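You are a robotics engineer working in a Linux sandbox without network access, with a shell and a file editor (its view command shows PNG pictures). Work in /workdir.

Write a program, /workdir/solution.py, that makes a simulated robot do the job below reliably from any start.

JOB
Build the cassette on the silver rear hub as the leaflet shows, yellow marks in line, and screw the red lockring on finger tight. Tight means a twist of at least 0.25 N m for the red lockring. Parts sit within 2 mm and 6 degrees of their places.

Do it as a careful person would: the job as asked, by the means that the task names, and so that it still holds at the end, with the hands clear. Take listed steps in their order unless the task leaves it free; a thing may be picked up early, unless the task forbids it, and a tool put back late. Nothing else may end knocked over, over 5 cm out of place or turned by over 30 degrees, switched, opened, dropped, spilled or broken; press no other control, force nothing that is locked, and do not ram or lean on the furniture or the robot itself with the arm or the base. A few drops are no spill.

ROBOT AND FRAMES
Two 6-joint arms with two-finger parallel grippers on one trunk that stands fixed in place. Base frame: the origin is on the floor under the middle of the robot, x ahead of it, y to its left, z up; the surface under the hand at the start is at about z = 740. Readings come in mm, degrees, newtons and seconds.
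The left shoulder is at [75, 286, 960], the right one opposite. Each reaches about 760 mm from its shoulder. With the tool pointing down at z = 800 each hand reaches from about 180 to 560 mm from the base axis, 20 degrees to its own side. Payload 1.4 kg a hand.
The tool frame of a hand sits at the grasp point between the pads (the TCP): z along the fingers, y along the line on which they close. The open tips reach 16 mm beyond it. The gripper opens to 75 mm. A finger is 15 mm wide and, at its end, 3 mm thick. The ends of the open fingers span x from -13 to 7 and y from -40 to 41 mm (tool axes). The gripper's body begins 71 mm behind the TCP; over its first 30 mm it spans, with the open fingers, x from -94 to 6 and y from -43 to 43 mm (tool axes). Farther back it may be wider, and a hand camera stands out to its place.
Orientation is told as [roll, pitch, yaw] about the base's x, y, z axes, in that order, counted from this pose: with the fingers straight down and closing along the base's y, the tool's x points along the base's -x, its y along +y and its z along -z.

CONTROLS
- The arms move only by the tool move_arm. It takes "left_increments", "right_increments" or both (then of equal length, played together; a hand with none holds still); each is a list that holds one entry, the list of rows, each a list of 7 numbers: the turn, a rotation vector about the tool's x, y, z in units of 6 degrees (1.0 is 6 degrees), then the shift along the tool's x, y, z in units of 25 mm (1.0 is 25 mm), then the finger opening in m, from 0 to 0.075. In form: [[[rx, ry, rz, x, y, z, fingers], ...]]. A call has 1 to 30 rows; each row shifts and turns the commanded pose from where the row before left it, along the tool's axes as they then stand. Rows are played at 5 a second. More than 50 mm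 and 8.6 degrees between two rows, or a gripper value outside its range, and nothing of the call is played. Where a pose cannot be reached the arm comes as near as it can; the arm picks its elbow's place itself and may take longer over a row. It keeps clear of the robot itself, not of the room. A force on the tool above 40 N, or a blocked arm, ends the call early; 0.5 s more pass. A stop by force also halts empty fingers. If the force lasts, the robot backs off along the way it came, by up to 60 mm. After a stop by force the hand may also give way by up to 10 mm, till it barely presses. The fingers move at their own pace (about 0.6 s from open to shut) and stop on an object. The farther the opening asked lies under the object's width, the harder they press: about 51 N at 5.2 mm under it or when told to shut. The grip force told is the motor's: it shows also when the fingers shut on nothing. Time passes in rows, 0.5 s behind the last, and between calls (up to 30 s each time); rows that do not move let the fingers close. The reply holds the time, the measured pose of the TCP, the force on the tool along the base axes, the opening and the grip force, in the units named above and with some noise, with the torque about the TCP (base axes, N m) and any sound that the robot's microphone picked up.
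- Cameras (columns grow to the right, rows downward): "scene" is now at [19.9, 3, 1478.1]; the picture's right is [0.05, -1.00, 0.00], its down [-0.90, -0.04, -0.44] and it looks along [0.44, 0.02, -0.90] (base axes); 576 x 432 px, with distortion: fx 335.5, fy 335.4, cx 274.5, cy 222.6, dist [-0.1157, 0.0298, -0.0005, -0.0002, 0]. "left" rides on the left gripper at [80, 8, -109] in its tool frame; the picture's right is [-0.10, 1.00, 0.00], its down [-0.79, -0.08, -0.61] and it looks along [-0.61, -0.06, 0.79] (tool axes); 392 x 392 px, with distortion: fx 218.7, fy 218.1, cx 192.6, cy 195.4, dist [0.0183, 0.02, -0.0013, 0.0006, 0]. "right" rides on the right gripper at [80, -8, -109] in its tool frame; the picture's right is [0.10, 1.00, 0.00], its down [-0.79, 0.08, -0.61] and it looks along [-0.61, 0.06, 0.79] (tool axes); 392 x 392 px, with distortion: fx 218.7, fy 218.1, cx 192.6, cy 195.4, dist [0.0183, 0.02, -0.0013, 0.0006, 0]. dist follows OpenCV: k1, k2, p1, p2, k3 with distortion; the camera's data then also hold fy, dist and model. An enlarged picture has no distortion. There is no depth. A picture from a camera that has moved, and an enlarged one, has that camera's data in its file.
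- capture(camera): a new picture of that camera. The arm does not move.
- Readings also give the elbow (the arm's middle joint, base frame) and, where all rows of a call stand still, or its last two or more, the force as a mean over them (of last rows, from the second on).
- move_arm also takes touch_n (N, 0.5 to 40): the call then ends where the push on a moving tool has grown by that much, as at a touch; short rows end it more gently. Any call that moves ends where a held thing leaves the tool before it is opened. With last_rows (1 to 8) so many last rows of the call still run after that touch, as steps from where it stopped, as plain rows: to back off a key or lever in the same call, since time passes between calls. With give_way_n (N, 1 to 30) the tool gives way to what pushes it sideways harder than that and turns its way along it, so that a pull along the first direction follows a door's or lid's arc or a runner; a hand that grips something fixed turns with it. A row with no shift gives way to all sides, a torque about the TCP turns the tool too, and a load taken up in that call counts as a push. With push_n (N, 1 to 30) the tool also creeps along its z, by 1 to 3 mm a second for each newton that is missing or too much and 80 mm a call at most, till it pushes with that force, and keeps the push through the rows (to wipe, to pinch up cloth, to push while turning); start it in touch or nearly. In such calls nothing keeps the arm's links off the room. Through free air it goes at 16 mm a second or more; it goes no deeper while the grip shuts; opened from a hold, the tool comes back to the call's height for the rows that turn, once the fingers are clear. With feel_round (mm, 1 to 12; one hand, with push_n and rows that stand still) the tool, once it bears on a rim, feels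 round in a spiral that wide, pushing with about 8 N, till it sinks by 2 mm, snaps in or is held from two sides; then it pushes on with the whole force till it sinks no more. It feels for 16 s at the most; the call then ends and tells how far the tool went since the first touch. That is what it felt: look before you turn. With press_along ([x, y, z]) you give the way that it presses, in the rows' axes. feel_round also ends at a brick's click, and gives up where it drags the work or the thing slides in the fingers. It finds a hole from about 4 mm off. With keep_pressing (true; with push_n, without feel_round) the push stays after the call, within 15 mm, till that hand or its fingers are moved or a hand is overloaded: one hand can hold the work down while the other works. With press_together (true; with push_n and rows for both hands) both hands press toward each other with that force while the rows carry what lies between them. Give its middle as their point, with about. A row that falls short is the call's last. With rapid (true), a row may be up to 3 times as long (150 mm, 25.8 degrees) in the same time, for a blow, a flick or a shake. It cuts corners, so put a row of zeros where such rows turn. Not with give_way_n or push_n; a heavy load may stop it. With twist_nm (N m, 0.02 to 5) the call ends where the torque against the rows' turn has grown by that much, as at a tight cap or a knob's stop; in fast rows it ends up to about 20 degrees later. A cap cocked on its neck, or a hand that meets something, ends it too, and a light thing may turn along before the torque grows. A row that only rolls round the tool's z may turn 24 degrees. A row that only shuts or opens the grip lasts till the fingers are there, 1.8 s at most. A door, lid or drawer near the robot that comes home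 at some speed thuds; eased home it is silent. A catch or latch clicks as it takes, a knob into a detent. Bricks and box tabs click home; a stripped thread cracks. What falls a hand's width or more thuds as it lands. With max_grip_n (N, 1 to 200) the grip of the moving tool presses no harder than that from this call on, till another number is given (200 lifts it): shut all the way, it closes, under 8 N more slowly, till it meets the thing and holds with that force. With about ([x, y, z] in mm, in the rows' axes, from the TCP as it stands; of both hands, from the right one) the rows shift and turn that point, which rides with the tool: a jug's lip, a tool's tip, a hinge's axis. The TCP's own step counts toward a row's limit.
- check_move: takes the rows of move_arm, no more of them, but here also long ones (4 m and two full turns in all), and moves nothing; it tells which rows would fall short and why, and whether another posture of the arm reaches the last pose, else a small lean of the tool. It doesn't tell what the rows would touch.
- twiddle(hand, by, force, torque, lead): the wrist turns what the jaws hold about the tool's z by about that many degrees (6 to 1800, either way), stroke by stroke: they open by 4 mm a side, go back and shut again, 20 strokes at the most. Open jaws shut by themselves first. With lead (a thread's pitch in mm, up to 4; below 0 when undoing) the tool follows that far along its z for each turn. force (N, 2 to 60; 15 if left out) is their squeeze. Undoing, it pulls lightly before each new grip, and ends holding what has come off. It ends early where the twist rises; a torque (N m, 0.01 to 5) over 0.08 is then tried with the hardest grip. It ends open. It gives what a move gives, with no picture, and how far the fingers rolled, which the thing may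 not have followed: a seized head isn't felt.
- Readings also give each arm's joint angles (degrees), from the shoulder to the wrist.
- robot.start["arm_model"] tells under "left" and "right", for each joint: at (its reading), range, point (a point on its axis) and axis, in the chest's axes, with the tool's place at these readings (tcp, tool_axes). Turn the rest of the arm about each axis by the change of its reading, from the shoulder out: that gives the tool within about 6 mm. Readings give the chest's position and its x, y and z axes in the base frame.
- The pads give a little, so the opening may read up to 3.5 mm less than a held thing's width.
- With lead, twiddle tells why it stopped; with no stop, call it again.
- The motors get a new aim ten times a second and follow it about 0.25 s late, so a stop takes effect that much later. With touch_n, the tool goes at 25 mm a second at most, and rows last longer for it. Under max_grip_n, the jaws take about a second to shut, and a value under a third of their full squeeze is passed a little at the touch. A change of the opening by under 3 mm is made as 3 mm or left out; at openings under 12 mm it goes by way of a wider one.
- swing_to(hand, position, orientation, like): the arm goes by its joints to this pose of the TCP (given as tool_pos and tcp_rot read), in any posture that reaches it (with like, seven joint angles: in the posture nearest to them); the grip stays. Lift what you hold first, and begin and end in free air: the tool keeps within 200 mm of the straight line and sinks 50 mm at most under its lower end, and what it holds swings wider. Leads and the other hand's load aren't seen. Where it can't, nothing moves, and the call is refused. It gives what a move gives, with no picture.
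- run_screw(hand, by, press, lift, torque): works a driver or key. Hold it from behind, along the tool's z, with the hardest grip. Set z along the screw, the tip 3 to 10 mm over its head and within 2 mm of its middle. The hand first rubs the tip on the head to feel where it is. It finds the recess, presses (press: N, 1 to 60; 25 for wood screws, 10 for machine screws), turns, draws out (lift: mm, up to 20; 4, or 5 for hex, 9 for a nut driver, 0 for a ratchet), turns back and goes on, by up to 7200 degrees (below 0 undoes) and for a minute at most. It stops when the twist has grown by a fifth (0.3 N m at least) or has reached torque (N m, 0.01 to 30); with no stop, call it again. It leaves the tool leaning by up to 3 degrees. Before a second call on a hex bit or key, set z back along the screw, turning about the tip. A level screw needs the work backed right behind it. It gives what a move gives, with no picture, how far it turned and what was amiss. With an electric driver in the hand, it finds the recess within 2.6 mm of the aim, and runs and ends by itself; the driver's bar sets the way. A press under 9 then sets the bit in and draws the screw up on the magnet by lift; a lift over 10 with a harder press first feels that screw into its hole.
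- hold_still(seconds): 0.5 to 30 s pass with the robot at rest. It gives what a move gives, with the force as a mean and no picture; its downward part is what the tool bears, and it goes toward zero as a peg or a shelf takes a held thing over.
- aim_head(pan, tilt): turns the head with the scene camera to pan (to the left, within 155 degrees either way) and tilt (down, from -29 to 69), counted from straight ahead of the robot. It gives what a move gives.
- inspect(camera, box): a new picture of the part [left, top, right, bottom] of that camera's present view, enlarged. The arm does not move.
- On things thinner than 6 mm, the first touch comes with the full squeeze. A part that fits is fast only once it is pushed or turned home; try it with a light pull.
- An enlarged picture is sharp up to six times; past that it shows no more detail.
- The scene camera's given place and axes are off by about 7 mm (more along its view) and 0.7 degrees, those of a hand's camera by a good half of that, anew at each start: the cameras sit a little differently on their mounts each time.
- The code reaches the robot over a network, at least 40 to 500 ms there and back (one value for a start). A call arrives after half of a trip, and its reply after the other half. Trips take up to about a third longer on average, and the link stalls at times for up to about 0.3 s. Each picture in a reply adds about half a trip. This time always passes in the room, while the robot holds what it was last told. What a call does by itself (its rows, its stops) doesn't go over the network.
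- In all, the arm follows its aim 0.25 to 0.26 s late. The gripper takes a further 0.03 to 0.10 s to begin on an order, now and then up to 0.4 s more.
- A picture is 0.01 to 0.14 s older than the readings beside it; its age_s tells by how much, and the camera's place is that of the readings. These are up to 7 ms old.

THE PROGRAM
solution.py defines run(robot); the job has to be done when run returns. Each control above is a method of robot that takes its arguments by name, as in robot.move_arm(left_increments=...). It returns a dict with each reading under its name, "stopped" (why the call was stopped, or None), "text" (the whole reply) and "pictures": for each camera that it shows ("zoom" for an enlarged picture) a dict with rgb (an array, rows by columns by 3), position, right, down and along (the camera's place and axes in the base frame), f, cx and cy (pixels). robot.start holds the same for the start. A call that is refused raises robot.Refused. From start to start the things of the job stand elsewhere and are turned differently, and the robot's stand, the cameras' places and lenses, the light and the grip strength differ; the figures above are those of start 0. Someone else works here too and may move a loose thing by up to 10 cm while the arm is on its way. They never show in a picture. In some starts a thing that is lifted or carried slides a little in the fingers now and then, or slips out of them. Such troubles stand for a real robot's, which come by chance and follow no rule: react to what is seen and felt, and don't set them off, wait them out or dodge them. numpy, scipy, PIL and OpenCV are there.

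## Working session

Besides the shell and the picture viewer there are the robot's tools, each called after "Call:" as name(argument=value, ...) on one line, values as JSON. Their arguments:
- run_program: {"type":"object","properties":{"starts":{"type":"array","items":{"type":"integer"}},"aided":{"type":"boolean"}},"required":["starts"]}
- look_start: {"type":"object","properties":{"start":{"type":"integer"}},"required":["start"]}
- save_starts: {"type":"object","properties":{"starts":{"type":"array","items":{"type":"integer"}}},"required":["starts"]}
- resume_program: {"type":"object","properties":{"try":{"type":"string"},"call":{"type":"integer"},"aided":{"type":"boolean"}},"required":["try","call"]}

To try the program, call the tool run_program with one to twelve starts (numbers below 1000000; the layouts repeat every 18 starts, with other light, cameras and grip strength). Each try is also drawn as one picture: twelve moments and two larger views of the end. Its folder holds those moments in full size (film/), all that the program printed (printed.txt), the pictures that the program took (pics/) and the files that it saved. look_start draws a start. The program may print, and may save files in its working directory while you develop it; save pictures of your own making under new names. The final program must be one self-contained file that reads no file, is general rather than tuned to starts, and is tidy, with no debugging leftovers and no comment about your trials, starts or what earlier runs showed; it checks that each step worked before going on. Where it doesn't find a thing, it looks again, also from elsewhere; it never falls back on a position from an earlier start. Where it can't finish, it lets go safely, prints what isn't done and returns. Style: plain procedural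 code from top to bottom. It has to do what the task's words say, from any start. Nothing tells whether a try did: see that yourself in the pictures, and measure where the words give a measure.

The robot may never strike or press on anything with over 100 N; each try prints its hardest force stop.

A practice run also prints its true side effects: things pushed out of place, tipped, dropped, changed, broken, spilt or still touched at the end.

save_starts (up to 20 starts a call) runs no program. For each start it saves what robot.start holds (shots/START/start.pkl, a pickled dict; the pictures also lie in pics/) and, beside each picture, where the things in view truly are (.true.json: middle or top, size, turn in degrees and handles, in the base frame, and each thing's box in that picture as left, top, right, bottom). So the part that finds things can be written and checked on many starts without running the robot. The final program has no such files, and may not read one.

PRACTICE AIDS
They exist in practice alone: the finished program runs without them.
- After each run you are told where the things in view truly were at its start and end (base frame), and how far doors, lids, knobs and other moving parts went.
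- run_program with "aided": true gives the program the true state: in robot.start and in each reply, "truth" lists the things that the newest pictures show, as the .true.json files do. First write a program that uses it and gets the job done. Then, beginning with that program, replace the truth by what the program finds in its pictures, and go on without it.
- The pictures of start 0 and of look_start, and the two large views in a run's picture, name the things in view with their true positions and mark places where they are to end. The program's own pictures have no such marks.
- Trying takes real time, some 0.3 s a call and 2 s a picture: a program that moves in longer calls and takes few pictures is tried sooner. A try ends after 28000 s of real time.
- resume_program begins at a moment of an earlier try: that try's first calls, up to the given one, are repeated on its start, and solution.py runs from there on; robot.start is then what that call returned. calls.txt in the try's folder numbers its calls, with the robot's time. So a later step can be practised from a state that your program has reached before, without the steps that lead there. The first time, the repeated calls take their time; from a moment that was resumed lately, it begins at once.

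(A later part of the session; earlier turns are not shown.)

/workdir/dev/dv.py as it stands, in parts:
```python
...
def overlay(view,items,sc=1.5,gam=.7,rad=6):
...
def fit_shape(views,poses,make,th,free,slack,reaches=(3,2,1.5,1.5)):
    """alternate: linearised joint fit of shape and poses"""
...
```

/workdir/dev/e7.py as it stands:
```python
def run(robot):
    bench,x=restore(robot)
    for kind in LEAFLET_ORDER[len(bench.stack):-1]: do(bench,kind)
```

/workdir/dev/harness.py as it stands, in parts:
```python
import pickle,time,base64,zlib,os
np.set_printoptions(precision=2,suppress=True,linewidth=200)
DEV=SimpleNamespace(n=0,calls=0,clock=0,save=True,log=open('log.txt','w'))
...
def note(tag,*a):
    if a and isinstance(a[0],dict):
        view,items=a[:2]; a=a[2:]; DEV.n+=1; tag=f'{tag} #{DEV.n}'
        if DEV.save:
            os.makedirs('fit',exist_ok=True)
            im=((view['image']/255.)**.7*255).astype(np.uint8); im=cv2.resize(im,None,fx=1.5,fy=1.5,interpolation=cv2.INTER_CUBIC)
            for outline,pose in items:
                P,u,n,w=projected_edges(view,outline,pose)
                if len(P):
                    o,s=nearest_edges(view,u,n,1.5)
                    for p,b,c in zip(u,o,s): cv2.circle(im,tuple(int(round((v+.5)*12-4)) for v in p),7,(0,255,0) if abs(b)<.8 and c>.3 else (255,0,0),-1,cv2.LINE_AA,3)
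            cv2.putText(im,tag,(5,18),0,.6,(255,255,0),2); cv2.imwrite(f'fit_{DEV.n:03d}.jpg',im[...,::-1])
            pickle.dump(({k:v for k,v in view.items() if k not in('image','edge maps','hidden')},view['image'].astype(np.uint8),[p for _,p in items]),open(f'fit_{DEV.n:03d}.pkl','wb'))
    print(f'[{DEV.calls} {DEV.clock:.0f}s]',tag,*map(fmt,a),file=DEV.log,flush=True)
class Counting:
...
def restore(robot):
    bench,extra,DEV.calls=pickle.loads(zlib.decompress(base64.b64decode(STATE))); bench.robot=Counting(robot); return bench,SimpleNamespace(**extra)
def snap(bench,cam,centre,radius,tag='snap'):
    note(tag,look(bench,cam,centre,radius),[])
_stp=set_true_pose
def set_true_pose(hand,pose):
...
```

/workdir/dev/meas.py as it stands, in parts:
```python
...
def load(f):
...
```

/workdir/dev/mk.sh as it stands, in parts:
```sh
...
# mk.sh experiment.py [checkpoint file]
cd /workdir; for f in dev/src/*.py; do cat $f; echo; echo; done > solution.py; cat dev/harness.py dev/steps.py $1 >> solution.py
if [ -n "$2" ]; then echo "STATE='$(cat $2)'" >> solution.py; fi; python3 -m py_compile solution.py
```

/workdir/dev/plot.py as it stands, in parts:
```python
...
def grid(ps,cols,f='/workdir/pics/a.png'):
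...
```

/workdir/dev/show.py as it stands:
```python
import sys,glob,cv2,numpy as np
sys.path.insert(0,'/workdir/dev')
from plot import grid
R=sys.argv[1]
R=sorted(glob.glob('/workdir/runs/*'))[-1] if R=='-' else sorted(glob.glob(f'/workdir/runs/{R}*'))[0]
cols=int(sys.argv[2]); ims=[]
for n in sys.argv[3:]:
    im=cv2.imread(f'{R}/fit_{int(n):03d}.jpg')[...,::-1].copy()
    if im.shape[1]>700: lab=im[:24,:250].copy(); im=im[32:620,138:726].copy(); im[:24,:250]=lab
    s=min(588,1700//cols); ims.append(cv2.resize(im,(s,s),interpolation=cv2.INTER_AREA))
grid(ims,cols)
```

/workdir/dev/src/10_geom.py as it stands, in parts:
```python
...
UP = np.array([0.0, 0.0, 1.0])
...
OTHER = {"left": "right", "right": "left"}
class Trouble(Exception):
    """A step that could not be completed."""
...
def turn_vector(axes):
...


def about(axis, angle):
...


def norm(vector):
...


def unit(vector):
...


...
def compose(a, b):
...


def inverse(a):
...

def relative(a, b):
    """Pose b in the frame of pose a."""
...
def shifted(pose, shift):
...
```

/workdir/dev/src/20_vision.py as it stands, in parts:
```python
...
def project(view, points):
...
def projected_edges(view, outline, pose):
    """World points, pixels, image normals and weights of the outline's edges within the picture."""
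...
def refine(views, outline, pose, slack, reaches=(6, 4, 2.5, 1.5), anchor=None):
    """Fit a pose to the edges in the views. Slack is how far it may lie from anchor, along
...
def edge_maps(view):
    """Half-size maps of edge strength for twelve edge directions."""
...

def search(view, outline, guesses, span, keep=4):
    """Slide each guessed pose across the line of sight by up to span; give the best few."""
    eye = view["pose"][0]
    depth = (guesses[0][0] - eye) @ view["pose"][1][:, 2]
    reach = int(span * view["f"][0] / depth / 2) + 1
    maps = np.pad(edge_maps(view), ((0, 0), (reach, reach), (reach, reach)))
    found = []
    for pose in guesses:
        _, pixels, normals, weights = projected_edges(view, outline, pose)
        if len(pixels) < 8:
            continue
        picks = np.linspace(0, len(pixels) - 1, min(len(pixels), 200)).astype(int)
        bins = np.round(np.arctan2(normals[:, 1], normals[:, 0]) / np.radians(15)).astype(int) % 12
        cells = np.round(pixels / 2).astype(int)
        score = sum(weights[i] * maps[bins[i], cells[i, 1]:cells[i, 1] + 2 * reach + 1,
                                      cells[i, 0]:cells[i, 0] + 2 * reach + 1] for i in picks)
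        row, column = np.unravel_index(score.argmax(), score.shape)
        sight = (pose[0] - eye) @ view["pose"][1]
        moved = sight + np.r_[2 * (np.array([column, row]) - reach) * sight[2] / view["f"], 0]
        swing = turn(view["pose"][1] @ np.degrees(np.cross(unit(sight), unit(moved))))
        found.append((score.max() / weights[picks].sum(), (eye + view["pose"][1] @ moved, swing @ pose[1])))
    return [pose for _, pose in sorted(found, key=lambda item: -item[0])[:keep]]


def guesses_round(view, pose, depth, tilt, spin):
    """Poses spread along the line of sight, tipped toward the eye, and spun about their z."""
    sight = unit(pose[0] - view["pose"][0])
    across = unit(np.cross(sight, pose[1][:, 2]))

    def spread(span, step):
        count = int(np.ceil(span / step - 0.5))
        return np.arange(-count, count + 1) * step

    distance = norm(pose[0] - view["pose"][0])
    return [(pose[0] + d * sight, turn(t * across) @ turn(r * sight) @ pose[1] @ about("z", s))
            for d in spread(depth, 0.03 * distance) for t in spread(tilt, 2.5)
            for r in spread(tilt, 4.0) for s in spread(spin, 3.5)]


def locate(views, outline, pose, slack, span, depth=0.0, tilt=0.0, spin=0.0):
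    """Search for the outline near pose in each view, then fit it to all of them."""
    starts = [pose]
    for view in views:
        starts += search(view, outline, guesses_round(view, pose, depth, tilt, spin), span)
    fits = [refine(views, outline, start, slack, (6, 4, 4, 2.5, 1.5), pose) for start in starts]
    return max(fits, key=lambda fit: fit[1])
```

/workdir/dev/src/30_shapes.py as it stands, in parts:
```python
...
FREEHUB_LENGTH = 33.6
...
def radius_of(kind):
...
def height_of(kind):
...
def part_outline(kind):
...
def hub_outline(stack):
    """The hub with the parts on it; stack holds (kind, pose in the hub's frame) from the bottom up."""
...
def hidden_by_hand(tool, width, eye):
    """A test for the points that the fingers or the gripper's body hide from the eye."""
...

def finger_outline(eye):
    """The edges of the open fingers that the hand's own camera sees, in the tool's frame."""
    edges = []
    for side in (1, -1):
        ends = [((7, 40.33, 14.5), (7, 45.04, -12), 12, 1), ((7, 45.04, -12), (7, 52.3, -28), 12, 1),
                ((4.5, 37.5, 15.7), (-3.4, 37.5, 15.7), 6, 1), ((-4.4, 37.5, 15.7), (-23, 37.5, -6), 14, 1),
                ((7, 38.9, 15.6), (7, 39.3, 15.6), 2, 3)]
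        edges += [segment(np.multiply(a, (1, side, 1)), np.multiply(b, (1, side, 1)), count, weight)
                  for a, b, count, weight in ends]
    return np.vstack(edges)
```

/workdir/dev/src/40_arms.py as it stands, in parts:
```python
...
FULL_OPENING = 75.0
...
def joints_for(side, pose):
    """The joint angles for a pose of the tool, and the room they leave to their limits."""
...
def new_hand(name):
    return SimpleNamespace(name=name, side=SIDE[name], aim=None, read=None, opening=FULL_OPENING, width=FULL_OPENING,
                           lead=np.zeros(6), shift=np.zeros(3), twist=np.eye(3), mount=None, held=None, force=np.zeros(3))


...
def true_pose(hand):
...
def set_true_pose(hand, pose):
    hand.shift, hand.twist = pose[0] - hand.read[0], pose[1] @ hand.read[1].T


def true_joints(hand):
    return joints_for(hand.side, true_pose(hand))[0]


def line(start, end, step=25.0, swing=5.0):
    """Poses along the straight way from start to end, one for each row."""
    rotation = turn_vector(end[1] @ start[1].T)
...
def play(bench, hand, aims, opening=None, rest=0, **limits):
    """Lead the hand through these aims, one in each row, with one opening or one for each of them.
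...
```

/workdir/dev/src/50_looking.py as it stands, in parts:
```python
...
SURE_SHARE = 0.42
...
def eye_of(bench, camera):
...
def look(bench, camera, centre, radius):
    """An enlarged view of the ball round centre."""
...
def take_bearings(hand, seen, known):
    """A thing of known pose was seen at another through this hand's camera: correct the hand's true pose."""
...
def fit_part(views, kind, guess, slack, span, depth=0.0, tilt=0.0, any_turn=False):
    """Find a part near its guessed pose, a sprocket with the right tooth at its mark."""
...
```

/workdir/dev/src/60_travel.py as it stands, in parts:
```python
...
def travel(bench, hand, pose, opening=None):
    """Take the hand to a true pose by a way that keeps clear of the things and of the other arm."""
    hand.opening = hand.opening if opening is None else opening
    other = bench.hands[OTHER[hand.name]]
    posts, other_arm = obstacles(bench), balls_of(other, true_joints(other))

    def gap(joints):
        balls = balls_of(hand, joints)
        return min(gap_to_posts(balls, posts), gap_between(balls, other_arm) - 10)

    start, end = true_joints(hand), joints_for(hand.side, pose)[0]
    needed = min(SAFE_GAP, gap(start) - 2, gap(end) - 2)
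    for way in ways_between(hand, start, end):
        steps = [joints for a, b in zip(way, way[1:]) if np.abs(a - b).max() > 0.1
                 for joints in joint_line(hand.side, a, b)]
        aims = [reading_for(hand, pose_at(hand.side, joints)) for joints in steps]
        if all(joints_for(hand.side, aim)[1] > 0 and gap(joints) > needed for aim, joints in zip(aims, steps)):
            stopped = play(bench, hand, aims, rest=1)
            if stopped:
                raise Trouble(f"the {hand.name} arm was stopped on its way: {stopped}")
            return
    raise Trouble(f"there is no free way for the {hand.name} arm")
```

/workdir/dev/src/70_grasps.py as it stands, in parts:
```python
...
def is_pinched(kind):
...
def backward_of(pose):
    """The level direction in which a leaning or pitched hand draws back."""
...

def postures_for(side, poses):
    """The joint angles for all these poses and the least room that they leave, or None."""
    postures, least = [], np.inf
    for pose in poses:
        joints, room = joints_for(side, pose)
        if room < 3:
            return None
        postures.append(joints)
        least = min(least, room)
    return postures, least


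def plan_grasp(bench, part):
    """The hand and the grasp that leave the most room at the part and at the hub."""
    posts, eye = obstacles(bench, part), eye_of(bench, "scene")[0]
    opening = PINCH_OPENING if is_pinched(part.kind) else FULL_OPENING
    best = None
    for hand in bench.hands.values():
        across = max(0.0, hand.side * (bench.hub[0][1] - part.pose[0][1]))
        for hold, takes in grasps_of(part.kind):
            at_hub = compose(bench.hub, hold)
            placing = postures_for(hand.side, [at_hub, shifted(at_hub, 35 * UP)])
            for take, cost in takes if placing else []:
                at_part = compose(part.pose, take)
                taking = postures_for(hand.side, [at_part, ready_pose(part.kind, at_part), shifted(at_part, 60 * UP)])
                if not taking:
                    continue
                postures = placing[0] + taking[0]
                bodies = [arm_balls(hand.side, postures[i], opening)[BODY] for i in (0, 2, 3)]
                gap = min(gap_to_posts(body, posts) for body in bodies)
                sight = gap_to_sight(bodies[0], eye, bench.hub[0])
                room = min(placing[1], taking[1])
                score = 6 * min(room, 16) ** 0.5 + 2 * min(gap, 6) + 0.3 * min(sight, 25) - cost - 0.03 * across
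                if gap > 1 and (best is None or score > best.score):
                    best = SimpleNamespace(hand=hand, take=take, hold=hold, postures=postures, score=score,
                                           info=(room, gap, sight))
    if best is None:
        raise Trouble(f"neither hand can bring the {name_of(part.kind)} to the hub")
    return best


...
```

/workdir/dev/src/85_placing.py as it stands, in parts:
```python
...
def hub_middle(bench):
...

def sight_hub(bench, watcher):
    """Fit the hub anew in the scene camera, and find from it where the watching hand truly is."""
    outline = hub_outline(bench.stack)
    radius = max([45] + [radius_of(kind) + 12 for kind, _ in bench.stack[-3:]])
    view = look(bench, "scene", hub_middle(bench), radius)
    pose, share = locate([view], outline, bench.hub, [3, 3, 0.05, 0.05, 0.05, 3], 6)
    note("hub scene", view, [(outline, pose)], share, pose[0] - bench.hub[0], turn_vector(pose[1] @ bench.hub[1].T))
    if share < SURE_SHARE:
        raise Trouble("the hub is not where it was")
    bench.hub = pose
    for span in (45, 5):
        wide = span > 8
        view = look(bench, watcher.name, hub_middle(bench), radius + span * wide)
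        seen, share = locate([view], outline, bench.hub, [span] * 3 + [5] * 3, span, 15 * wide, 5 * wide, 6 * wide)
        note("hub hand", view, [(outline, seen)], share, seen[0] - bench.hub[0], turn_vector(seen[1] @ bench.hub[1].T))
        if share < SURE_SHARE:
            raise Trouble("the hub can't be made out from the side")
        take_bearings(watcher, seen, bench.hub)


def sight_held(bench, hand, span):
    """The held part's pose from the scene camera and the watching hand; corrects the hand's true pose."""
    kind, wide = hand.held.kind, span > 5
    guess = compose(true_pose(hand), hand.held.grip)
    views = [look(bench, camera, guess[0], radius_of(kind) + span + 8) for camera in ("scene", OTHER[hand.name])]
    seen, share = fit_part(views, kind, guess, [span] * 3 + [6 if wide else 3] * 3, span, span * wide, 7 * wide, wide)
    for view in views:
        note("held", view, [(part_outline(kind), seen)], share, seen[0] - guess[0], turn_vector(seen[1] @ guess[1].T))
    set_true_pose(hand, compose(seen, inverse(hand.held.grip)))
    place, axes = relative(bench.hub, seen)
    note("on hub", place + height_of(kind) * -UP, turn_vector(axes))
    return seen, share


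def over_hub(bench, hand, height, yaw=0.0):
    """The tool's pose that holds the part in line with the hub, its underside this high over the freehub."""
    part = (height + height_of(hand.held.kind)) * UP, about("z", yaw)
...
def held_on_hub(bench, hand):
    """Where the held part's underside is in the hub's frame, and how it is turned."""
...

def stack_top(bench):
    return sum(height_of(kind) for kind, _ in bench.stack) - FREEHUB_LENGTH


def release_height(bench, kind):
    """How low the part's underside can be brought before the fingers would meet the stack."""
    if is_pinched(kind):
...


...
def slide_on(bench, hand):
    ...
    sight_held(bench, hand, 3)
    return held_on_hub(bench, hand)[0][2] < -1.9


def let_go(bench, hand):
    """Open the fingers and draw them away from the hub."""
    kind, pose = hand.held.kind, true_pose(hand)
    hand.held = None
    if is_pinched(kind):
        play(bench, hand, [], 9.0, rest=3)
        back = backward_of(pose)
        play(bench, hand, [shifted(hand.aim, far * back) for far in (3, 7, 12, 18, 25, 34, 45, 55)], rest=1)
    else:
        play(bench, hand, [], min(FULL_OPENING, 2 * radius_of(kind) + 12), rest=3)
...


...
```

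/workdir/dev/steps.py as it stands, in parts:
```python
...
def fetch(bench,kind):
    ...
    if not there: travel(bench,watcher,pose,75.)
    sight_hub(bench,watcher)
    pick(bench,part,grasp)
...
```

View /workdir/pics/a.png

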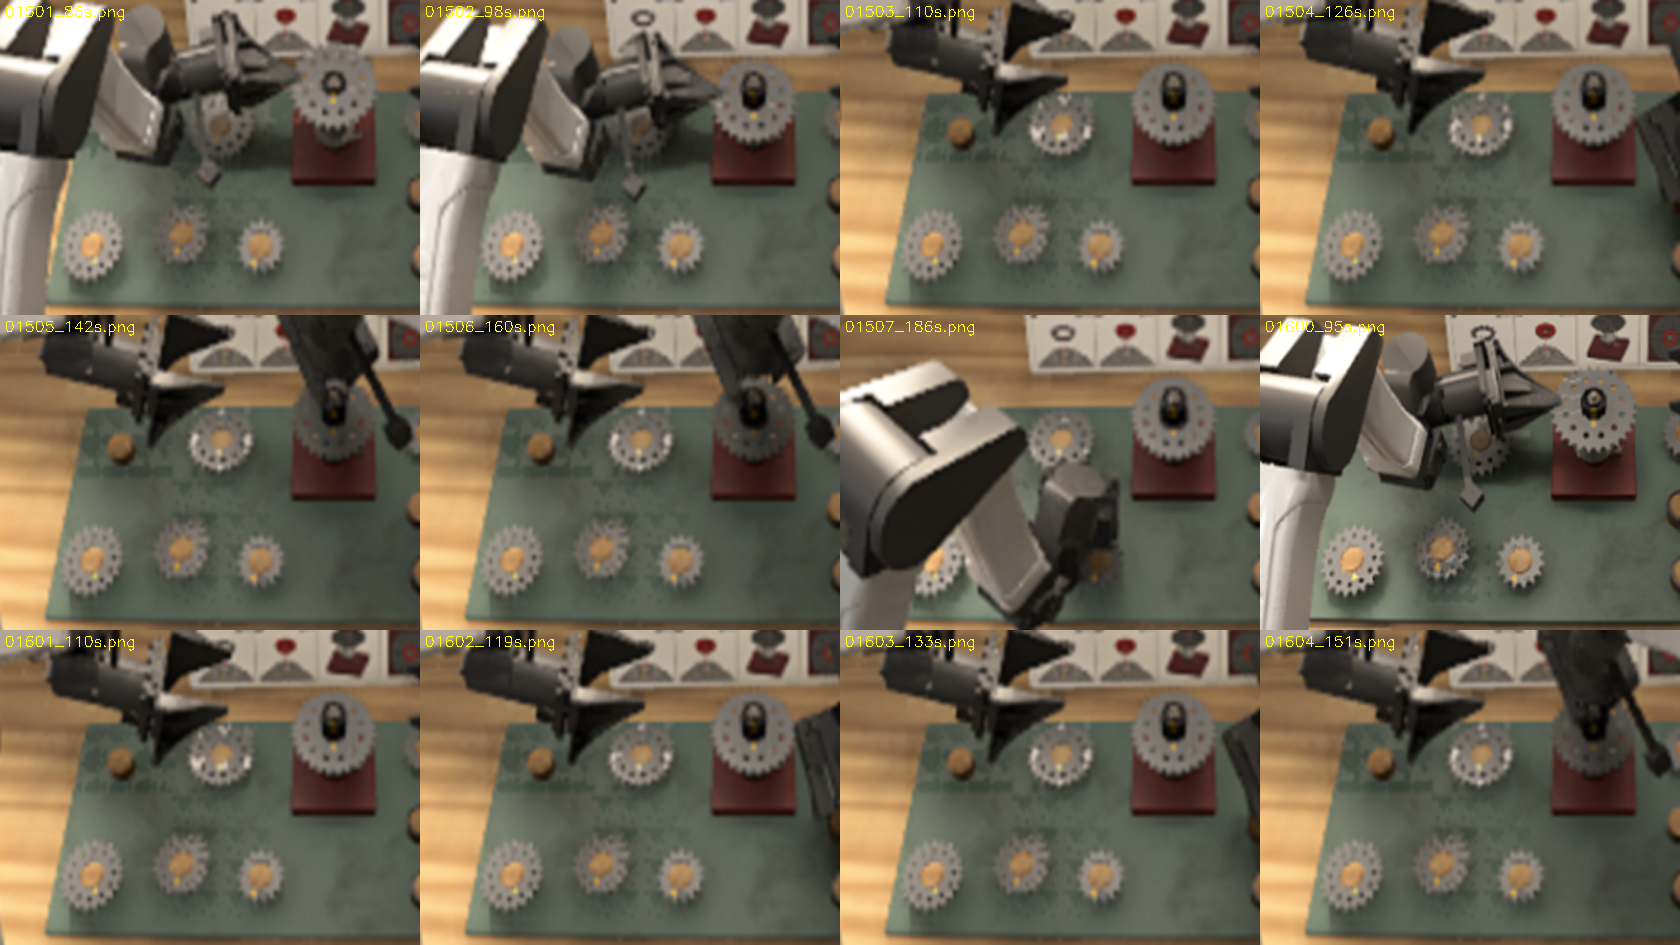

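```bash
cd /workdir; cat > dev/ed.py <<'EOF'
def sub(p,a,b):
    p='/workdir/dev/'+p; s=open(p).read(); assert s.count(a)==1,(p,s.count(a),a); open(p,'w').write(s.replace(a,b))
def redef(p,name,new):
    import re
    p='/workdir/dev/'+p; s=open(p).read()
    m=re.search(r'^def '+name+r'\(.*?(?=^\S|\Z)',s.replace('\ndef '+name+'(','\ndef '+name+'('),re.S|re.M) if 0 else None
    i=s.index('def '+name+'(') if s.startswith('def '+name+'(') else s.index('\ndef '+name+'(')+1
    m=re.compile(r'\n(?=[^\s])').search(s,i); j=m.start()+1 if m else len(s)
    tail='\n\n\n' if m else '\n'
    open(p,'w').write(s[:i]+(new.strip('\n')+tail if new.strip() else '')+s[j:])
EOF
python3 - <<'EOF'
exec(open('/workdir/dev/ed.py').read())
sub('src/20_vision.py','''        bins = np.round(np.arctan2(normals[:, 1], normals[:, 0]) / np.radians(15)).astype(int) % 12
        cells = np.round(pixels / 2).astype(int)
''','''        bins, cells = direction_bins(normals), np.round(pixels / 2).astype(int)
''')
sub('src/20_vision.py','''def search(view,''','''def direction_bins(normals):
    return np.round(np.arctan2(normals[:, 1], normals[:, 0]) / np.radians(15)).astype(int) % 12


def search(view,''')
sub('src/20_vision.py','''def guesses_round(''','''def triangulate(views, outline, pose, eye, span):
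    """Slide the pose along the line of sight from eye to where all the views agree best."""
    shifts = np.arange(-span, span + 0.1, 0.3)[:, None] * unit(pose[0] - eye)
    score = np.zeros(len(shifts))
    for view in views:
        points, _, normals, weights = projected_edges(view, outline, pose)
        maps = edge_maps(view)
        cells = np.round(project(view, points + shifts[:, None]) / 2).astype(int).clip(0, np.array(maps.shape[:0:-1]) - 1)
        score += maps[direction_bins(normals), cells[..., 1], cells[..., 0]] @ weights
    return shifted(pose, shifts[score.argmax()])


def guesses_round(''')
sub('src/20_vision.py','''        starts += search(view, outline, guesses_round(view, pose, depth, tilt, spin), span)
''','''        found = search(view, outline, guesses_round(view, pose, depth, tilt, spin), span)
        starts += [triangulate(views, outline, start, view["pose"][0], 1.5 * span) if views[1:] else start for start in found]
''')
sub('src/30_shapes.py','def finger_outline(eye):','''def hidden_by_part(kind, pose, eye):
    """A test for the points that a part hides from the eye."""
    eye = (eye - pose[0]) @ pose[1]

    def hidden(points):
        points = (points - pose[0]) @ pose[1]
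        found = np.zeros(len(points), bool)
        for level in (0.5, -height_of(kind)):
            share = (level - points[:, 2]) / (eye[2] - points[:, 2])
            radius = np.linalg.norm((points + (eye - points) * share[:, None])[:, :2], axis=1)
            found |= (share > 0) & (radius < radius_of(kind) + 1) & (radius > (11 if kind == "lockring" else 16))
        return found

    return hidden


def finger_outline(eye):''')
sub('src/40_arms.py','mount=None, held=None, force=np.zeros(3))','errors=[], mount=None, held=None)')
sub('src/40_arms.py','''pose[1] @ hand.read[1].T
''','''pose[1] @ hand.read[1].T
    hand.errors.insert(0, (true_joints(hand), hand.shift, hand.twist))


def expect_error(hand, joints):
    """Take the hand to be off its reading as it was when it was seen in the posture most like this one."""
    if hand.errors:
        _, hand.shift, hand.twist = min(hand.errors, key=lambda error: norm(error[0] - joints) // 15)
''')
sub('src/60_travel.py','''    start, end = true_joints(hand), joints_for(hand.side, pose)[0]
''','''    end = joints_for(hand.side, pose)[0]
    expect_error(hand, end)
    start = true_joints(hand)
''')
sub('src/70_grasps.py','''            at_hub = compose(bench.hub, hold)
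            placing = postures_for(hand.side, [at_hub, shifted(at_hub, 35 * UP)])
''','''            at_hub = compose(bench.hub, hold)
            lowest = shifted(at_hub, release_height(bench, part.kind) * UP)
            placing = postures_for(hand.side, [at_hub, shifted(at_hub, 35 * UP), lowest, withdrawn(part.kind, lowest)])
''')
sub('src/70_grasps.py','for i in (0, 2, 3)]','for i in (2, 3, 4, 5)]')
sub('src/70_grasps.py','''def postures_for(''','''def withdrawn(kind, pose, share=1.0):
    """Where the hand goes when it has let go of the part on the hub."""
    return shifted(pose, share * (45 * backward_of(pose) if is_pinched(kind) else 45 * UP))


def stack_top(bench):
    return sum(height_of(kind) for kind, _ in bench.stack) - FREEHUB_LENGTH


def release_height(bench, kind):
    """How low the part's underside is brought on the hub: the fingers have to stay clear of the stack."""
    if is_pinched(kind):
        return max(stack_top(bench) + 8, -20.0)
    return stack_top(bench) + (3.5 if kind == "spacer" else 1.0)


def postures_for(''')
redef('src/85_placing.py','stack_top','')
redef('src/85_placing.py','release_height','')
redef('src/85_placing.py','sight_hub','''
def hub_radius(bench):
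    return max([45] + [radius_of(kind) + 12 for kind, _ in bench.stack[-3:]])


def sight_hub(bench):
    """Fit the hub anew in the scene camera."""
    outline = hub_outline(bench.stack)
    view = look(bench, "scene", hub_middle(bench), hub_radius(bench))
    pose, share = locate([view], outline, bench.hub, [3, 3, 0.05, 0.05, 0.05, 3], 6)
    note("hub scene", view, [(outline, pose)], share, pose[0] - bench.hub[0], turn_vector(pose[1] @ bench.hub[1].T))
    if share < SURE_SHARE:
        raise Trouble("the hub is not where it was")
    bench.hub = pose


def bearings_from_hub(bench, hand, span):
    """Look at the hub with the hand's camera and correct the hand's true pose by it. Gives the view."""
    outline, wide = hub_outline(bench.stack), span > 5
    view = look(bench, hand.name, hub_middle(bench), hub_radius(bench) + span * wide)
    if hand.held:
        by_hand = view["hidden"]
        by_part = hidden_by_part(hand.held.kind, compose(true_pose(hand), hand.held.grip), view["pose"][0])
        view["hidden"] = lambda points: by_hand(points) | by_part(points)
    slack = [span] * 3 + [5 if wide else 2] * 3
    seen, share = locate([view], outline, bench.hub, slack, span, 15 * wide, 5 * wide, 6 * wide)
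    note("hub hand", view, [(outline, seen)], share, seen[0] - bench.hub[0], turn_vector(seen[1] @ bench.hub[1].T))
    if share < SURE_SHARE:
        raise Trouble(f"the {hand.name} hand's camera can't make out the hub")
    take_bearings(hand, seen, bench.hub)
    eye = eye_of(bench, hand.name)
    return {**view, "pose": eye, "hidden": hidden_by_hand(true_pose(hand), hand.width, eye[0])}
''')
redef('src/85_placing.py','sight_held','''
def sight_held(bench, hand, span):
    """Find the held part near the hub, and from it the hand's true pose or, for a rim grip, the part's place in it."""
    kind, wide = hand.held.kind, span > 5
    views = [] if is_pinched(kind) else [bearings_from_hub(bench, hand, span)]
    guess = compose(true_pose(hand), hand.held.grip)
    views += [look(bench, camera, guess[0], radius_of(kind) + span + 8) for camera in ("scene", OTHER[hand.name])]
    seen, share = fit_part(views, kind, guess, [span] * 3 + [6 if wide else 3] * 3, span, span * wide, 7 * wide, wide)
    note("held", views, [(part_outline(kind), seen)], share, seen[0] - guess[0], turn_vector(seen[1] @ guess[1].T))
    if is_pinched(kind):
        set_true_pose(hand, compose(seen, inverse(hand.held.grip)))
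    else:
        hand.held.grip = relative(true_pose(hand), seen)
    note("on hub", *held_on_hub(bench, hand))
    return share
''')
sub('src/85_placing.py','''    return held_on_hub(bench, hand)[0][2] < -1.9
''','''    place, _ = held_on_hub(bench, hand)
    return place[2] < -1.9 and norm(place[:2]) < 1.6
''')
sub('src/85_placing.py','''    for view in views:
        note("seated", view,''','''    note("seated", views,''')
redef('src/85_placing.py','let_go','''
def let_go(bench, hand):
    """Open the fingers and draw them away from the hub."""
    kind, pose = hand.held.kind, true_pose(hand)
    hand.held = None
    play(bench, hand, [], 9.0 if is_pinched(kind) else min(FULL_OPENING, 2 * radius_of(kind) + 12), rest=3)
    way = withdrawn(kind, pose)[0] - pose[0]
    play(bench, hand, [shifted(hand.aim, share * way) for share in (0.05, 0.12, 0.22, 0.35, 0.52, 0.75, 1)], rest=1)
''')
sub('steps.py','sight_hub(bench,watcher)','sight_hub(bench); bearings_from_hub(bench,watcher,45); bearings_from_hub(bench,watcher,5)')
sub('harness.py','''    if a and isinstance(a[0],dict):
        view,items=a[:2]; a=a[2:]; DEV.n+=1; tag=f'{tag} #{DEV.n}'
        if DEV.save:
''','''    if a and isinstance(a[0],(dict,list)):
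        views,items=a[:2]; a=a[2:]; name=tag
        for view in views if isinstance(views,list) else [views]:
            DEV.n+=1; tag=f'{name} #{DEV.n}'
''')
sub('harness.py',"bench.robot=Counting(robot); return","bench.robot=Counting(robot)\n    for h in bench.hands.values(): h.errors=getattr(h,'errors',[])\n    return")
EOF
cat > dev/log.sh <<'EOF'
#!/bin/bash
# log.sh run [pattern to drop]
R=$(ls -d /workdir/runs/$1* | head -1); cat $R/log.txt | grep -Ev "${2:-zzzz}" | sed 's/  */ /g;s/\[ /[/g;s/ \]/]/g'; tail -2 $R/printed.txt
EOF
sed -i 's/np.set_printoptions(precision=2,suppress=True,linewidth=200)/np.set_printoptions(precision=1,suppress=True,linewidth=200)/' dev/harness.py
dev/mk.sh dev/e7.py runs/016_start1/cp_done3.txt
```

```text
(no output)
```

Call:
resume_program(try="016_start1", call=152)

```text
start 1: the program crashed; ended at 447 s after 126 calls; force stops 0; side effects: none; picture: runs/017_start1/film.png
truly, at the start (base frame, mm): twenty-eight-tooth sprocket middle [500.0, 320.0, 770.0], turned -78.0 degrees; black spacer ring middle [325.0, -130.0, 772.0], turned -90.0 degrees; twenty-four-tooth sprocket middle [505.0, 165.0, 770.0], turned -105.0 degrees; black spacer ring middle [325.0, -205.0, 772.0], turned -90.0 degrees; twenty-one-tooth sprocket middle [340.0, 330.0, 770.0], turned -70.0 degrees; black spacer ring middle [325.0, -280.0, 772.0], turned -90.0 degrees; nineteen-tooth sprocket middle [355.0, 205.0, 770.0], turned -98.0 degrees; black spacer ring middle [410.0, -130.0, 772.0], turned -90.0 degrees; seventeen-tooth sprocket middle [515.0, -145.0, 770.0], turned -76.0 degrees; black spacer ring middle [410.0, -205.0, 772.0], turned -90.0 degrees; fifteen-tooth sprocket middle [340.0, 95.0, 770.0], turned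 -108.0 degrees; black spacer ring middle [410.0, -280.0, 772.0], turned -90.0 degrees; thirteen-tooth sprocket middle [520.0, -340.0, 770.0], turned -81.0 degrees; eleven-tooth sprocket middle [520.0, -248.0, 771.0], turned -102.0 degrees; red lockring middle [375.0, -355.0, 766.0], turned -90.0 degrees; cassette job board middle [425.0, -5.0, 756.0], turned -90.0 degrees
truly, at the end (base frame, mm): twenty-eight-tooth sprocket middle [485.0, -5.0, 848.0], turned -90.0 degrees; black spacer ring middle [485.0, -4.0, 855.0], turned -89.0 degrees; twenty-four-tooth sprocket middle [485.0, -5.0, 853.0], turned -90.0 degrees; black spacer ring middle [325.0, -205.0, 772.0], turned -90.0 degrees; twenty-one-tooth sprocket middle [485.0, -5.0, 857.0], turned -90.0 degrees; black spacer ring middle [325.0, -280.0, 772.0], turned -90.0 degrees; nineteen-tooth sprocket middle [355.0, 205.0, 770.0], turned -98.0 degrees; black spacer ring middle [485.0, -5.0, 850.0], turned -90.0 degrees; seventeen-tooth sprocket middle [515.0, -145.0, 770.0], turned -76.0 degrees; black spacer ring middle [485.0, -5.0, 860.0], turned -89.0 degrees; fifteen-tooth sprocket middle [340.0, 95.0, 770.0], turned -108.0 degrees; black spacer ring middle [410.0, -280.0, 772.0], turned -90.0 degrees; thirteen-tooth sprocket middle [520.0, -340.0, 770.0], turned -81.0 degrees; eleven-tooth sprocket middle [520.0, -248.0, 771.0], turned -102.0 degrees; red lockring middle [375.0, -355.0, 766.0], turned -90.0 degrees; silver rear hub middle [485.0, -5.0, 819.0], turned -90.0 degrees
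Traceback (most recent call last):
  File "solution.py", line 1383, in run
    for kind in LEAFLET_ORDER[len(bench.stack):-1]: do(bench,kind)
                                                    ~~^^^^^^^^^^^^
  File "solution.py", line 1375, in do
    hand=fetch(bench,kind)
  File "solution.py", line 1359, in fetch
    sight_hub(bench); bearings_from_hub(bench,watcher,45); bearings_from_hub(bench,watcher,5)
                                                           ~~~~~~~~~~~~~~~~~^^^^^^^^^^^^^^^^^
  File "solution.py", line 1204, in bearings_from_hub
    raise Trouble(f"the {hand.name} hand's camera can't make out the hub")
<run_path>.Trouble: the right hand's camera can't make out the hub
```

```bash
cd /workdir; dev/log.sh 017 'hub scene|CHECKPOINT (picked|hover)|mark 0.00 [1-9]' | head -230
```

```text
[152 0s] PART spacer right 20.09 25.00 [16. 38.2 9.2]
[157 244s] hub hand #2 0.69 [7.7 1.1 2.1] [-1.2 0.5 0.3]
[158 244s] hub hand #3 0.61 [0.1 0.5 0.1] [-0.1 0.3 -0.]
[160 252s] sight #4 0.77 [-4.2 -2.8 9.6] [0.1 1.2 -0.]
[162 254s] sight #5 0.85 [0.4 -0.5 -0.1] [-0.1 -0.1 -0.]
[164 258s] sight #6 0.73 [-0.5 0.1 -0.3] [-0.1 -0.1 -0.]
[164 258s] close_in [-0.6 1.5 -1.1] [-0.2 0. 0.]
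[166 261s] sight #7 0.65 [0.2 0. 0.] [-0. -0.1 -0.]
[166 261s] close_in [0.1 0.2 -0.8] [0. 0.1 0.1]
[168 264s] sight #8 0.61 [0.3 0.3 0.] [-0. -0.1 -0.]
[168 264s] close_in [0.4 0.3 -0.1] [-0. -0.3 0.1]
[170 268s] picked 40.80 [0.1 -1.1 -1.1]
[172 273s] hub hand #9 0.71 [1.1 1.8 -4.3] [-0.6 -0.7 0.1]
[174 273s] held #12 0.62 [-1.8 -0.3 0.2] [-0.4 0.7 0.]
[174 273s] on hub [-0.2 5.9 37.6] [-0.2 -0.9 0.2]
[176 280s] hub hand #13 0.65 [1.4 -1.4 0.5] [0.1 -0.2 -0.2]
[178 280s] held #16 0.58 [0.1 0.2 0.1] [-0.1 0.1 0.]
[178 280s] on hub [2.3 0.2 12.] [0.4 -0.7 0.2]
[180 284s] hub hand #17 0.67 [-0.6 0.8 0.1] [-0.1 0.1 0.]
[182 284s] held #20 0.66 [0. -0.1 -0.] [0.4 0.3 0.]
[182 284s] on hub [-1.5 -0.5 4.5] [-0.7 0.1 0.1]
[184 288s] hub hand #21 0.65 [0.3 -0.4 0.1] [0. -0. -0.]
[186 288s] held #24 0.63 [0. 0.1 0.] [-0.2 0. 0.]
[186 288s] on hub [0.8 0. 2.4] [0.2 0.1 0.]
[187 294s] lower -8 [-0.4 -0.2 -6.4] [-0.2 -0.1 0.2] [-2.7 -1.5 -0.3]
[188 298s] lower -25.50 [-0.4 -0.2 -23.9] [-0.1 0.1 0.3] [0.8 1. 1.]
[189 298s] hub hand #25 0.60 [0.5 -0.2 -0.5] [0.1 0.2 0.1]
[191 298s] held #28 0.60 [0.3 -0.2 -0.7] [0.2 0.3 0.]
[191 298s] on hub [-0.1 -0.2 -24.1] [-0.2 -0. 0.2]
[195 303s] seated #30 0.67 [-0.1 0.4 0.2] [1.5 0.1 -0.]
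[195 303s] CHECKPOINT done4 195
[195 303s] PART 21 left -63.99 68.00 [9.5 9.5 103.7]
[199 311s] hub hand #32 0.69 [-2.3 7.8 -4.6] [1.3 -0.8 -0.5]
[200 311s] hub hand #33 0.70 [0. -0.3 0.] [-0. 0. -0.]
[203 321s] mark 0.00 0.83
[203 321s] sight #34 0.87 [-2.3 -0.2 5.4] [0.2 0.6 0.9]
[205 323s] mark 0.00 0.83
[205 323s] sight #35 0.93 [0.3 -0.2 -0.3] [-0. 0. 0.]
[207 327s] mark 0.00 0.66
[207 327s] sight #36 0.90 [0.2 -0.6 -0.2] [0. 0. -0.2]
[207 327s] close_in [-7.6 -2.6 -1.9] [0.4 0.4 -0.1]
[209 330s] mark 0.00 0.65
[209 330s] sight #37 0.84 [-0.2 0.1 0.1] [0. 0. 0.1]
[209 330s] close_in [-2.6 -0.7 -0.4] [0.1 0.2 0.2]
[211 333s] mark 0.00 0.62
[211 333s] sight #38 0.86 [0.1 -0. -0.] [-0. 0. -0.1]
[211 333s] close_in [0.4 -0.6 0.4] [0.1 -0.2 -0.]
[213 337s] mark 0.00 0.61
[213 337s] sight #39 0.85 [-0.3 0.2 -0.7] [0.1 -0. 0.1]
[213 337s] close_in [-0.3 -1.4 -0.9] [0.1 0. 0.1]
[216 343s] picked 1.00 [0.2 1.2 -1.]
[220 352s] held #41 0.90 [-1.3 -1. 1.3] [-1. 0.8 0.1]
[220 352s] on hub [-8.3 -3. 32.7] [0.7 -1.2 0.9]
[223 358s] held #43 0.90 [-1. -1.2 -0.5] [0. -0.1 -0.2]
[223 358s] on hub [1.3 0.8 10.9] [-0.1 -0.2 0.1]
[226 361s] held #45 0.91 [0.3 0.8 -0.3] [0. 0.1 0.2]
[226 361s] on hub [-0.6 0.1 1.7] [-0.2 -0.6 0.1]
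[227 367s] lower -8 [0.2 -0. -6.] [0.1 0.3 -0.] [-1. 1.1 -0.8]
[228 370s] lower -18.00 [0. -0.7 -19.1] [-0.1 -0.3 0.2] [-3. -0.1 0.2]
[230 370s] held #47 0.85 [-0.5 -0.6 1.1] [-0.1 0. -0.1]
[230 370s] on hub [0.5 -0.1 -18.1] [-0.1 -0.3 0.]
[234 374s] seated #49 0.73 [-0.6 0.4 0.9] [0.2 0.1 0.]
[234 374s] CHECKPOINT done5 234
[234 374s] PART spacer right 20.09 25.00 [16. 42.7 9.2]
[237 381s] hub hand #51 0.63 [2.1 2.5 0.6] [1. -0.2 0.6]
[238 381s] hub hand #52 0.48 [-0.2 0.5 0.4] [-0. 0. 0.]
[240 390s] sight #53 0.87 [-0.5 -0.5 -3.2] [-0.4 1.1 -0.]
[242 392s] sight #54 0.85 [-0.1 0.4 -0.4] [0. -0. -0.]
[244 396s] sight #55 0.79 [-0.2 -0.2 0.2] [0.1 -0.2 0.]
[244 396s] close_in [-1.8 -0.7 -1.] [-0.2 0. -0.2]
[246 399s] sight #56 0.75 [-0.1 0.3 0.] [0. -0.1 -0.]
[246 399s] close_in [-0.3 0.4 -0.2] [-0. -0.2 -0.1]
[248 403s] picked 40.60 [0.1 -1.1 -1.]
[250 408s] hub hand #57 0.60 [-0.9 1.1 -0.7] [0.2 -0.1 0.3]
[252 408s] held #60 0.55 [-1.5 -0.3 1.2] [-0.9 3.1 0.]
[252 408s] on hub [-1.1 2.6 35.8] [0.8 -2.9 -0.2]
[254 415s] hub hand #61 0.49 [1.1 -0.8 0.1] [-0.1 0.2 -0.4]
[256 415s] held #64 0.52 [0.1 -0.2 0.1] [0.6 0.4 -0.]
[256 415s] on hub [1.8 -0.2 14.] [-0.6 -0.1 0.3]
[258 419s] hub hand #65 0.51 [0.4 -0.7 0.3] [-0.1 0.1 -0.2]
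[260 419s] held #68 0.53 [-0.2 -0.1 0.3] [-0.2 -0. 0.]
[260 419s] on hub [0.5 -1.1 4.1] [-0.1 0.1 0.3]
[262 423s] hub hand #69 0.51 [-0.2 -0.1 0.] [-0.1 0.3 -0.2]
[264 423s] held #72 0.47 [-0. -0. 0.] [-0. 0.2 0.]
[264 423s] on hub [-0.3 -0. 3.5] [-0.1 0.2 0.]
[265 429s] lower -8 [0.9 0.1 -9.9] [0.2 -0.3 -0.] [-1.2 -0.8 0.2]
[266 432s] lower -20.70 [0.9 -0.3 -17.5] [0. -0.2 0.] [0.9 0.3 1.9]
[267 432s] hub hand #73 0.52 [-0.4 0.4 0.] [0.5 -0.2 0.4]
[269 432s] held #76 0.43 [-0.3 1. 1.7] [2. -0.4 -0.]
[269 432s] on hub [0.5 -1. -15.6] [-1.5 0.1 -0.4]
[273 436s] seated #78 0.80 [-0.5 -0.2 1.1] [-0.9 -1.1 0.]
[273 436s] CHECKPOINT done6 273
[273 436s] PART 19 left -91.95 68.00 [9.5 7.7 102.1]
[277 445s] hub hand #80 0.55 [1. 0.3 -0.5] [-0.8 -0.2 -0.2]
[278 445s] hub hand #81 0.41 [-0.2 -0.7 0.7] [-0.1 -0.6 -0.3]
    raise Trouble(f"the {hand.name} hand's camera can't make out the hub")
<run_path>.Trouble: the right hand's camera can't make out the hub
```

```bash
cd /workdir; python3 dev/show.py 017 4 79 80 81 52 48 49 77 78 69 70 71 72
```

```text
(no output)
```

View /workdir/pics/a.png

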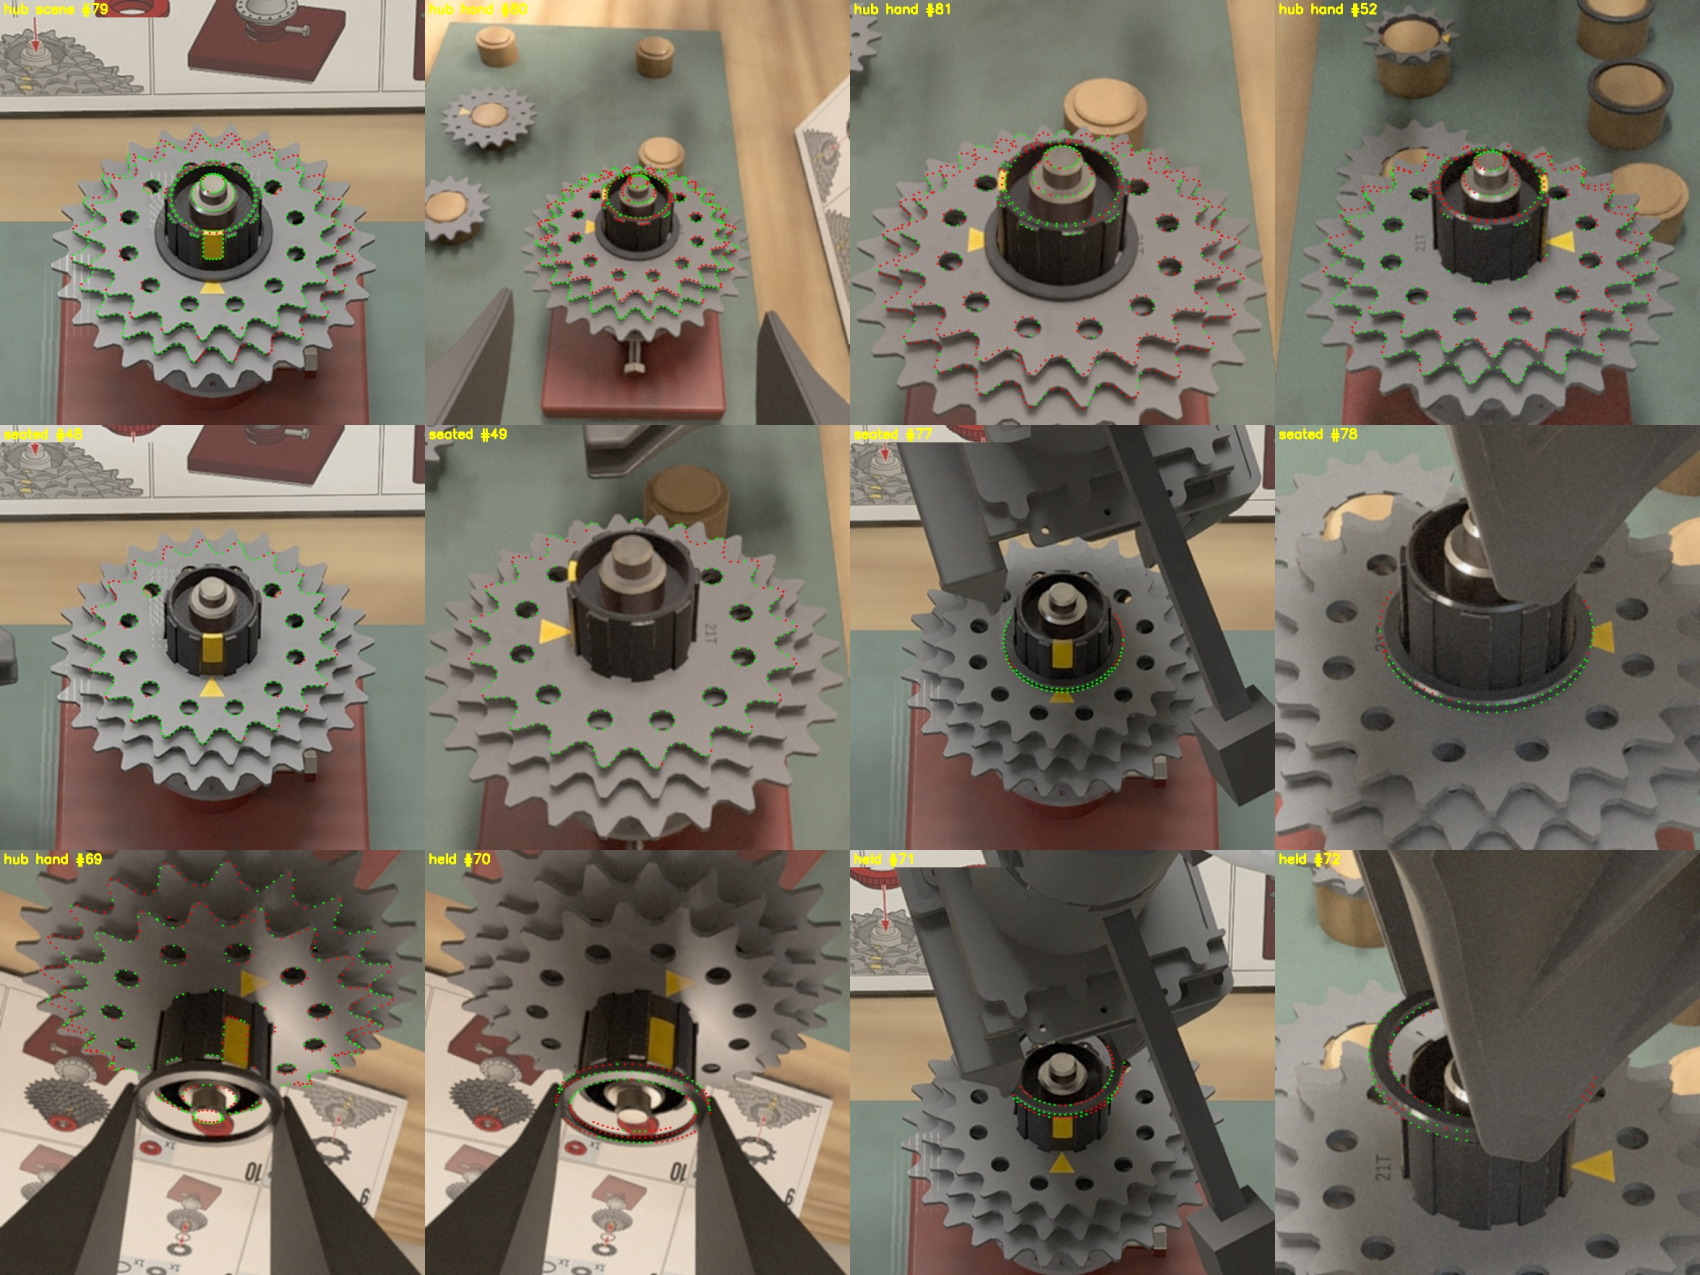

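```bash
cd /workdir; cat >> dev/dv.py <<'EOF'
def loadfit(run,n):
    R=sorted(glob.glob(f'/workdir/runs/{run}*'))[0]
    v,im,poses=pickle.load(open(f'{R}/fit_{n:03d}.pkl','rb')); v['image']=im.astype(np.float32); return v,poses[0] if poses else None
def loadcp(run,name):
    import zlib,base64
    R=sorted(glob.glob(f'/workdir/runs/{run}*'))[0]
    return pickle.loads(zlib.decompress(base64.b64decode(open(f'{R}/cp_{name}.txt').read())))[0]
def note(*a): pass
EOF
python3 - <<'EOF'
exec(open('dev/dv.py').read())
b=loadcp('017','done6')
for k,p in b.stack: print(k,p[0],turn_vector(p[1]))
def make(th):
    st=[(28,(np.array([0,0,-31.8]),np.eye(3))),(24,(np.array([th['x1'],th['y1'],th['z1']]),about('z',th['a1']))),(21,(np.array([th['x2'],th['y2'],th['z2']]),about('z',th['a2'])))]
    return hub_outline(st)
th=dict(x1=0,y1=0,z1=-27.,a1=0,x2=0,y2=0,z2=-22.2,a2=0)
vs,ps=zip(*[loadfit('017',n) for n in (79,81,52,50,80,51,57,61)])
for k in range(2): th,ps=fit_shape(vs,ps,make,th,list(th),[10,10,10,5,5,5],(4,3,2,1.5,1.5))
print([turn_vector(p[1]@b.hub[1].T) for p in ps],[p[0]-b.hub[0] for p in ps])
print([round(refine([v],make(th),p,[3]*6)[1],2) for v,p in zip(vs,ps)])
grid([overlay(v,[(make(th),p)],sc=588/v['image'].shape[0])[:588,:588] for v,p in list(zip(vs,ps))[:3]],3)
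EOF
```

```text
28 [ -0.26  -0.24 -32.09] [-0.28 -0.03 -0.08]
spacer [ -0.17   0.11 -29.04] [ 0.09 -0.48 -0.  ]
24 [  0.3    0.02 -26.75] [-0.21 -0.09 -0.06]
spacer [  0.08  -0.37 -23.82] [-1.46 -0.14  0.  ]
21 [  0.56  -0.39 -21.27] [-0.17 -0.08  0.01]
spacer [  0.5    0.18 -18.14] [ 0.94  1.13 -0.  ]
{'x1': -0.02, 'y1': -0.22, 'z1': -26.85, 'a1': 0.12, 'x2': -0.06, 'y2': -0.2, 'z2': -22.04, 'a2': 0.06} share 0.81
{'x1': -0.02, 'y1': -0.22, 'z1': -26.85, 'a1': 0.12, 'x2': -0.06, 'y2': -0.2, 'z2': -22.04, 'a2': 0.06} share 0.81
[array([ 0.07, -0.05, -0.23]), array([ 0.91,  0.09, -0.18]), array([-0.35,  0.12, -0.18]), array([ 0.11,  0.03, -0.09]), array([ 0.17, -0.09, -0.35]), array([ 0.85, -0.17,  0.37]), array([0.29, 0.11, 0.16]), array([ 0.06,  0.34, -0.37])] [array([ 1.66,  0.01, -2.35]), array([-0.33, -0.3 ,  0.39]), array([-0.56, -0.5 , -0.17]), array([ 1.5 ,  0.01, -2.15]), array([ 0.59,  0.07, -0.18]), array([1.61, 2.05, 0.56]), array([-1.23,  1.07, -0.28]), array([ 0.85, -0.64,  0.36])]
[0.73, 0.67, 0.65, 0.74, 0.66, 0.68, 0.67, 0.62]
```

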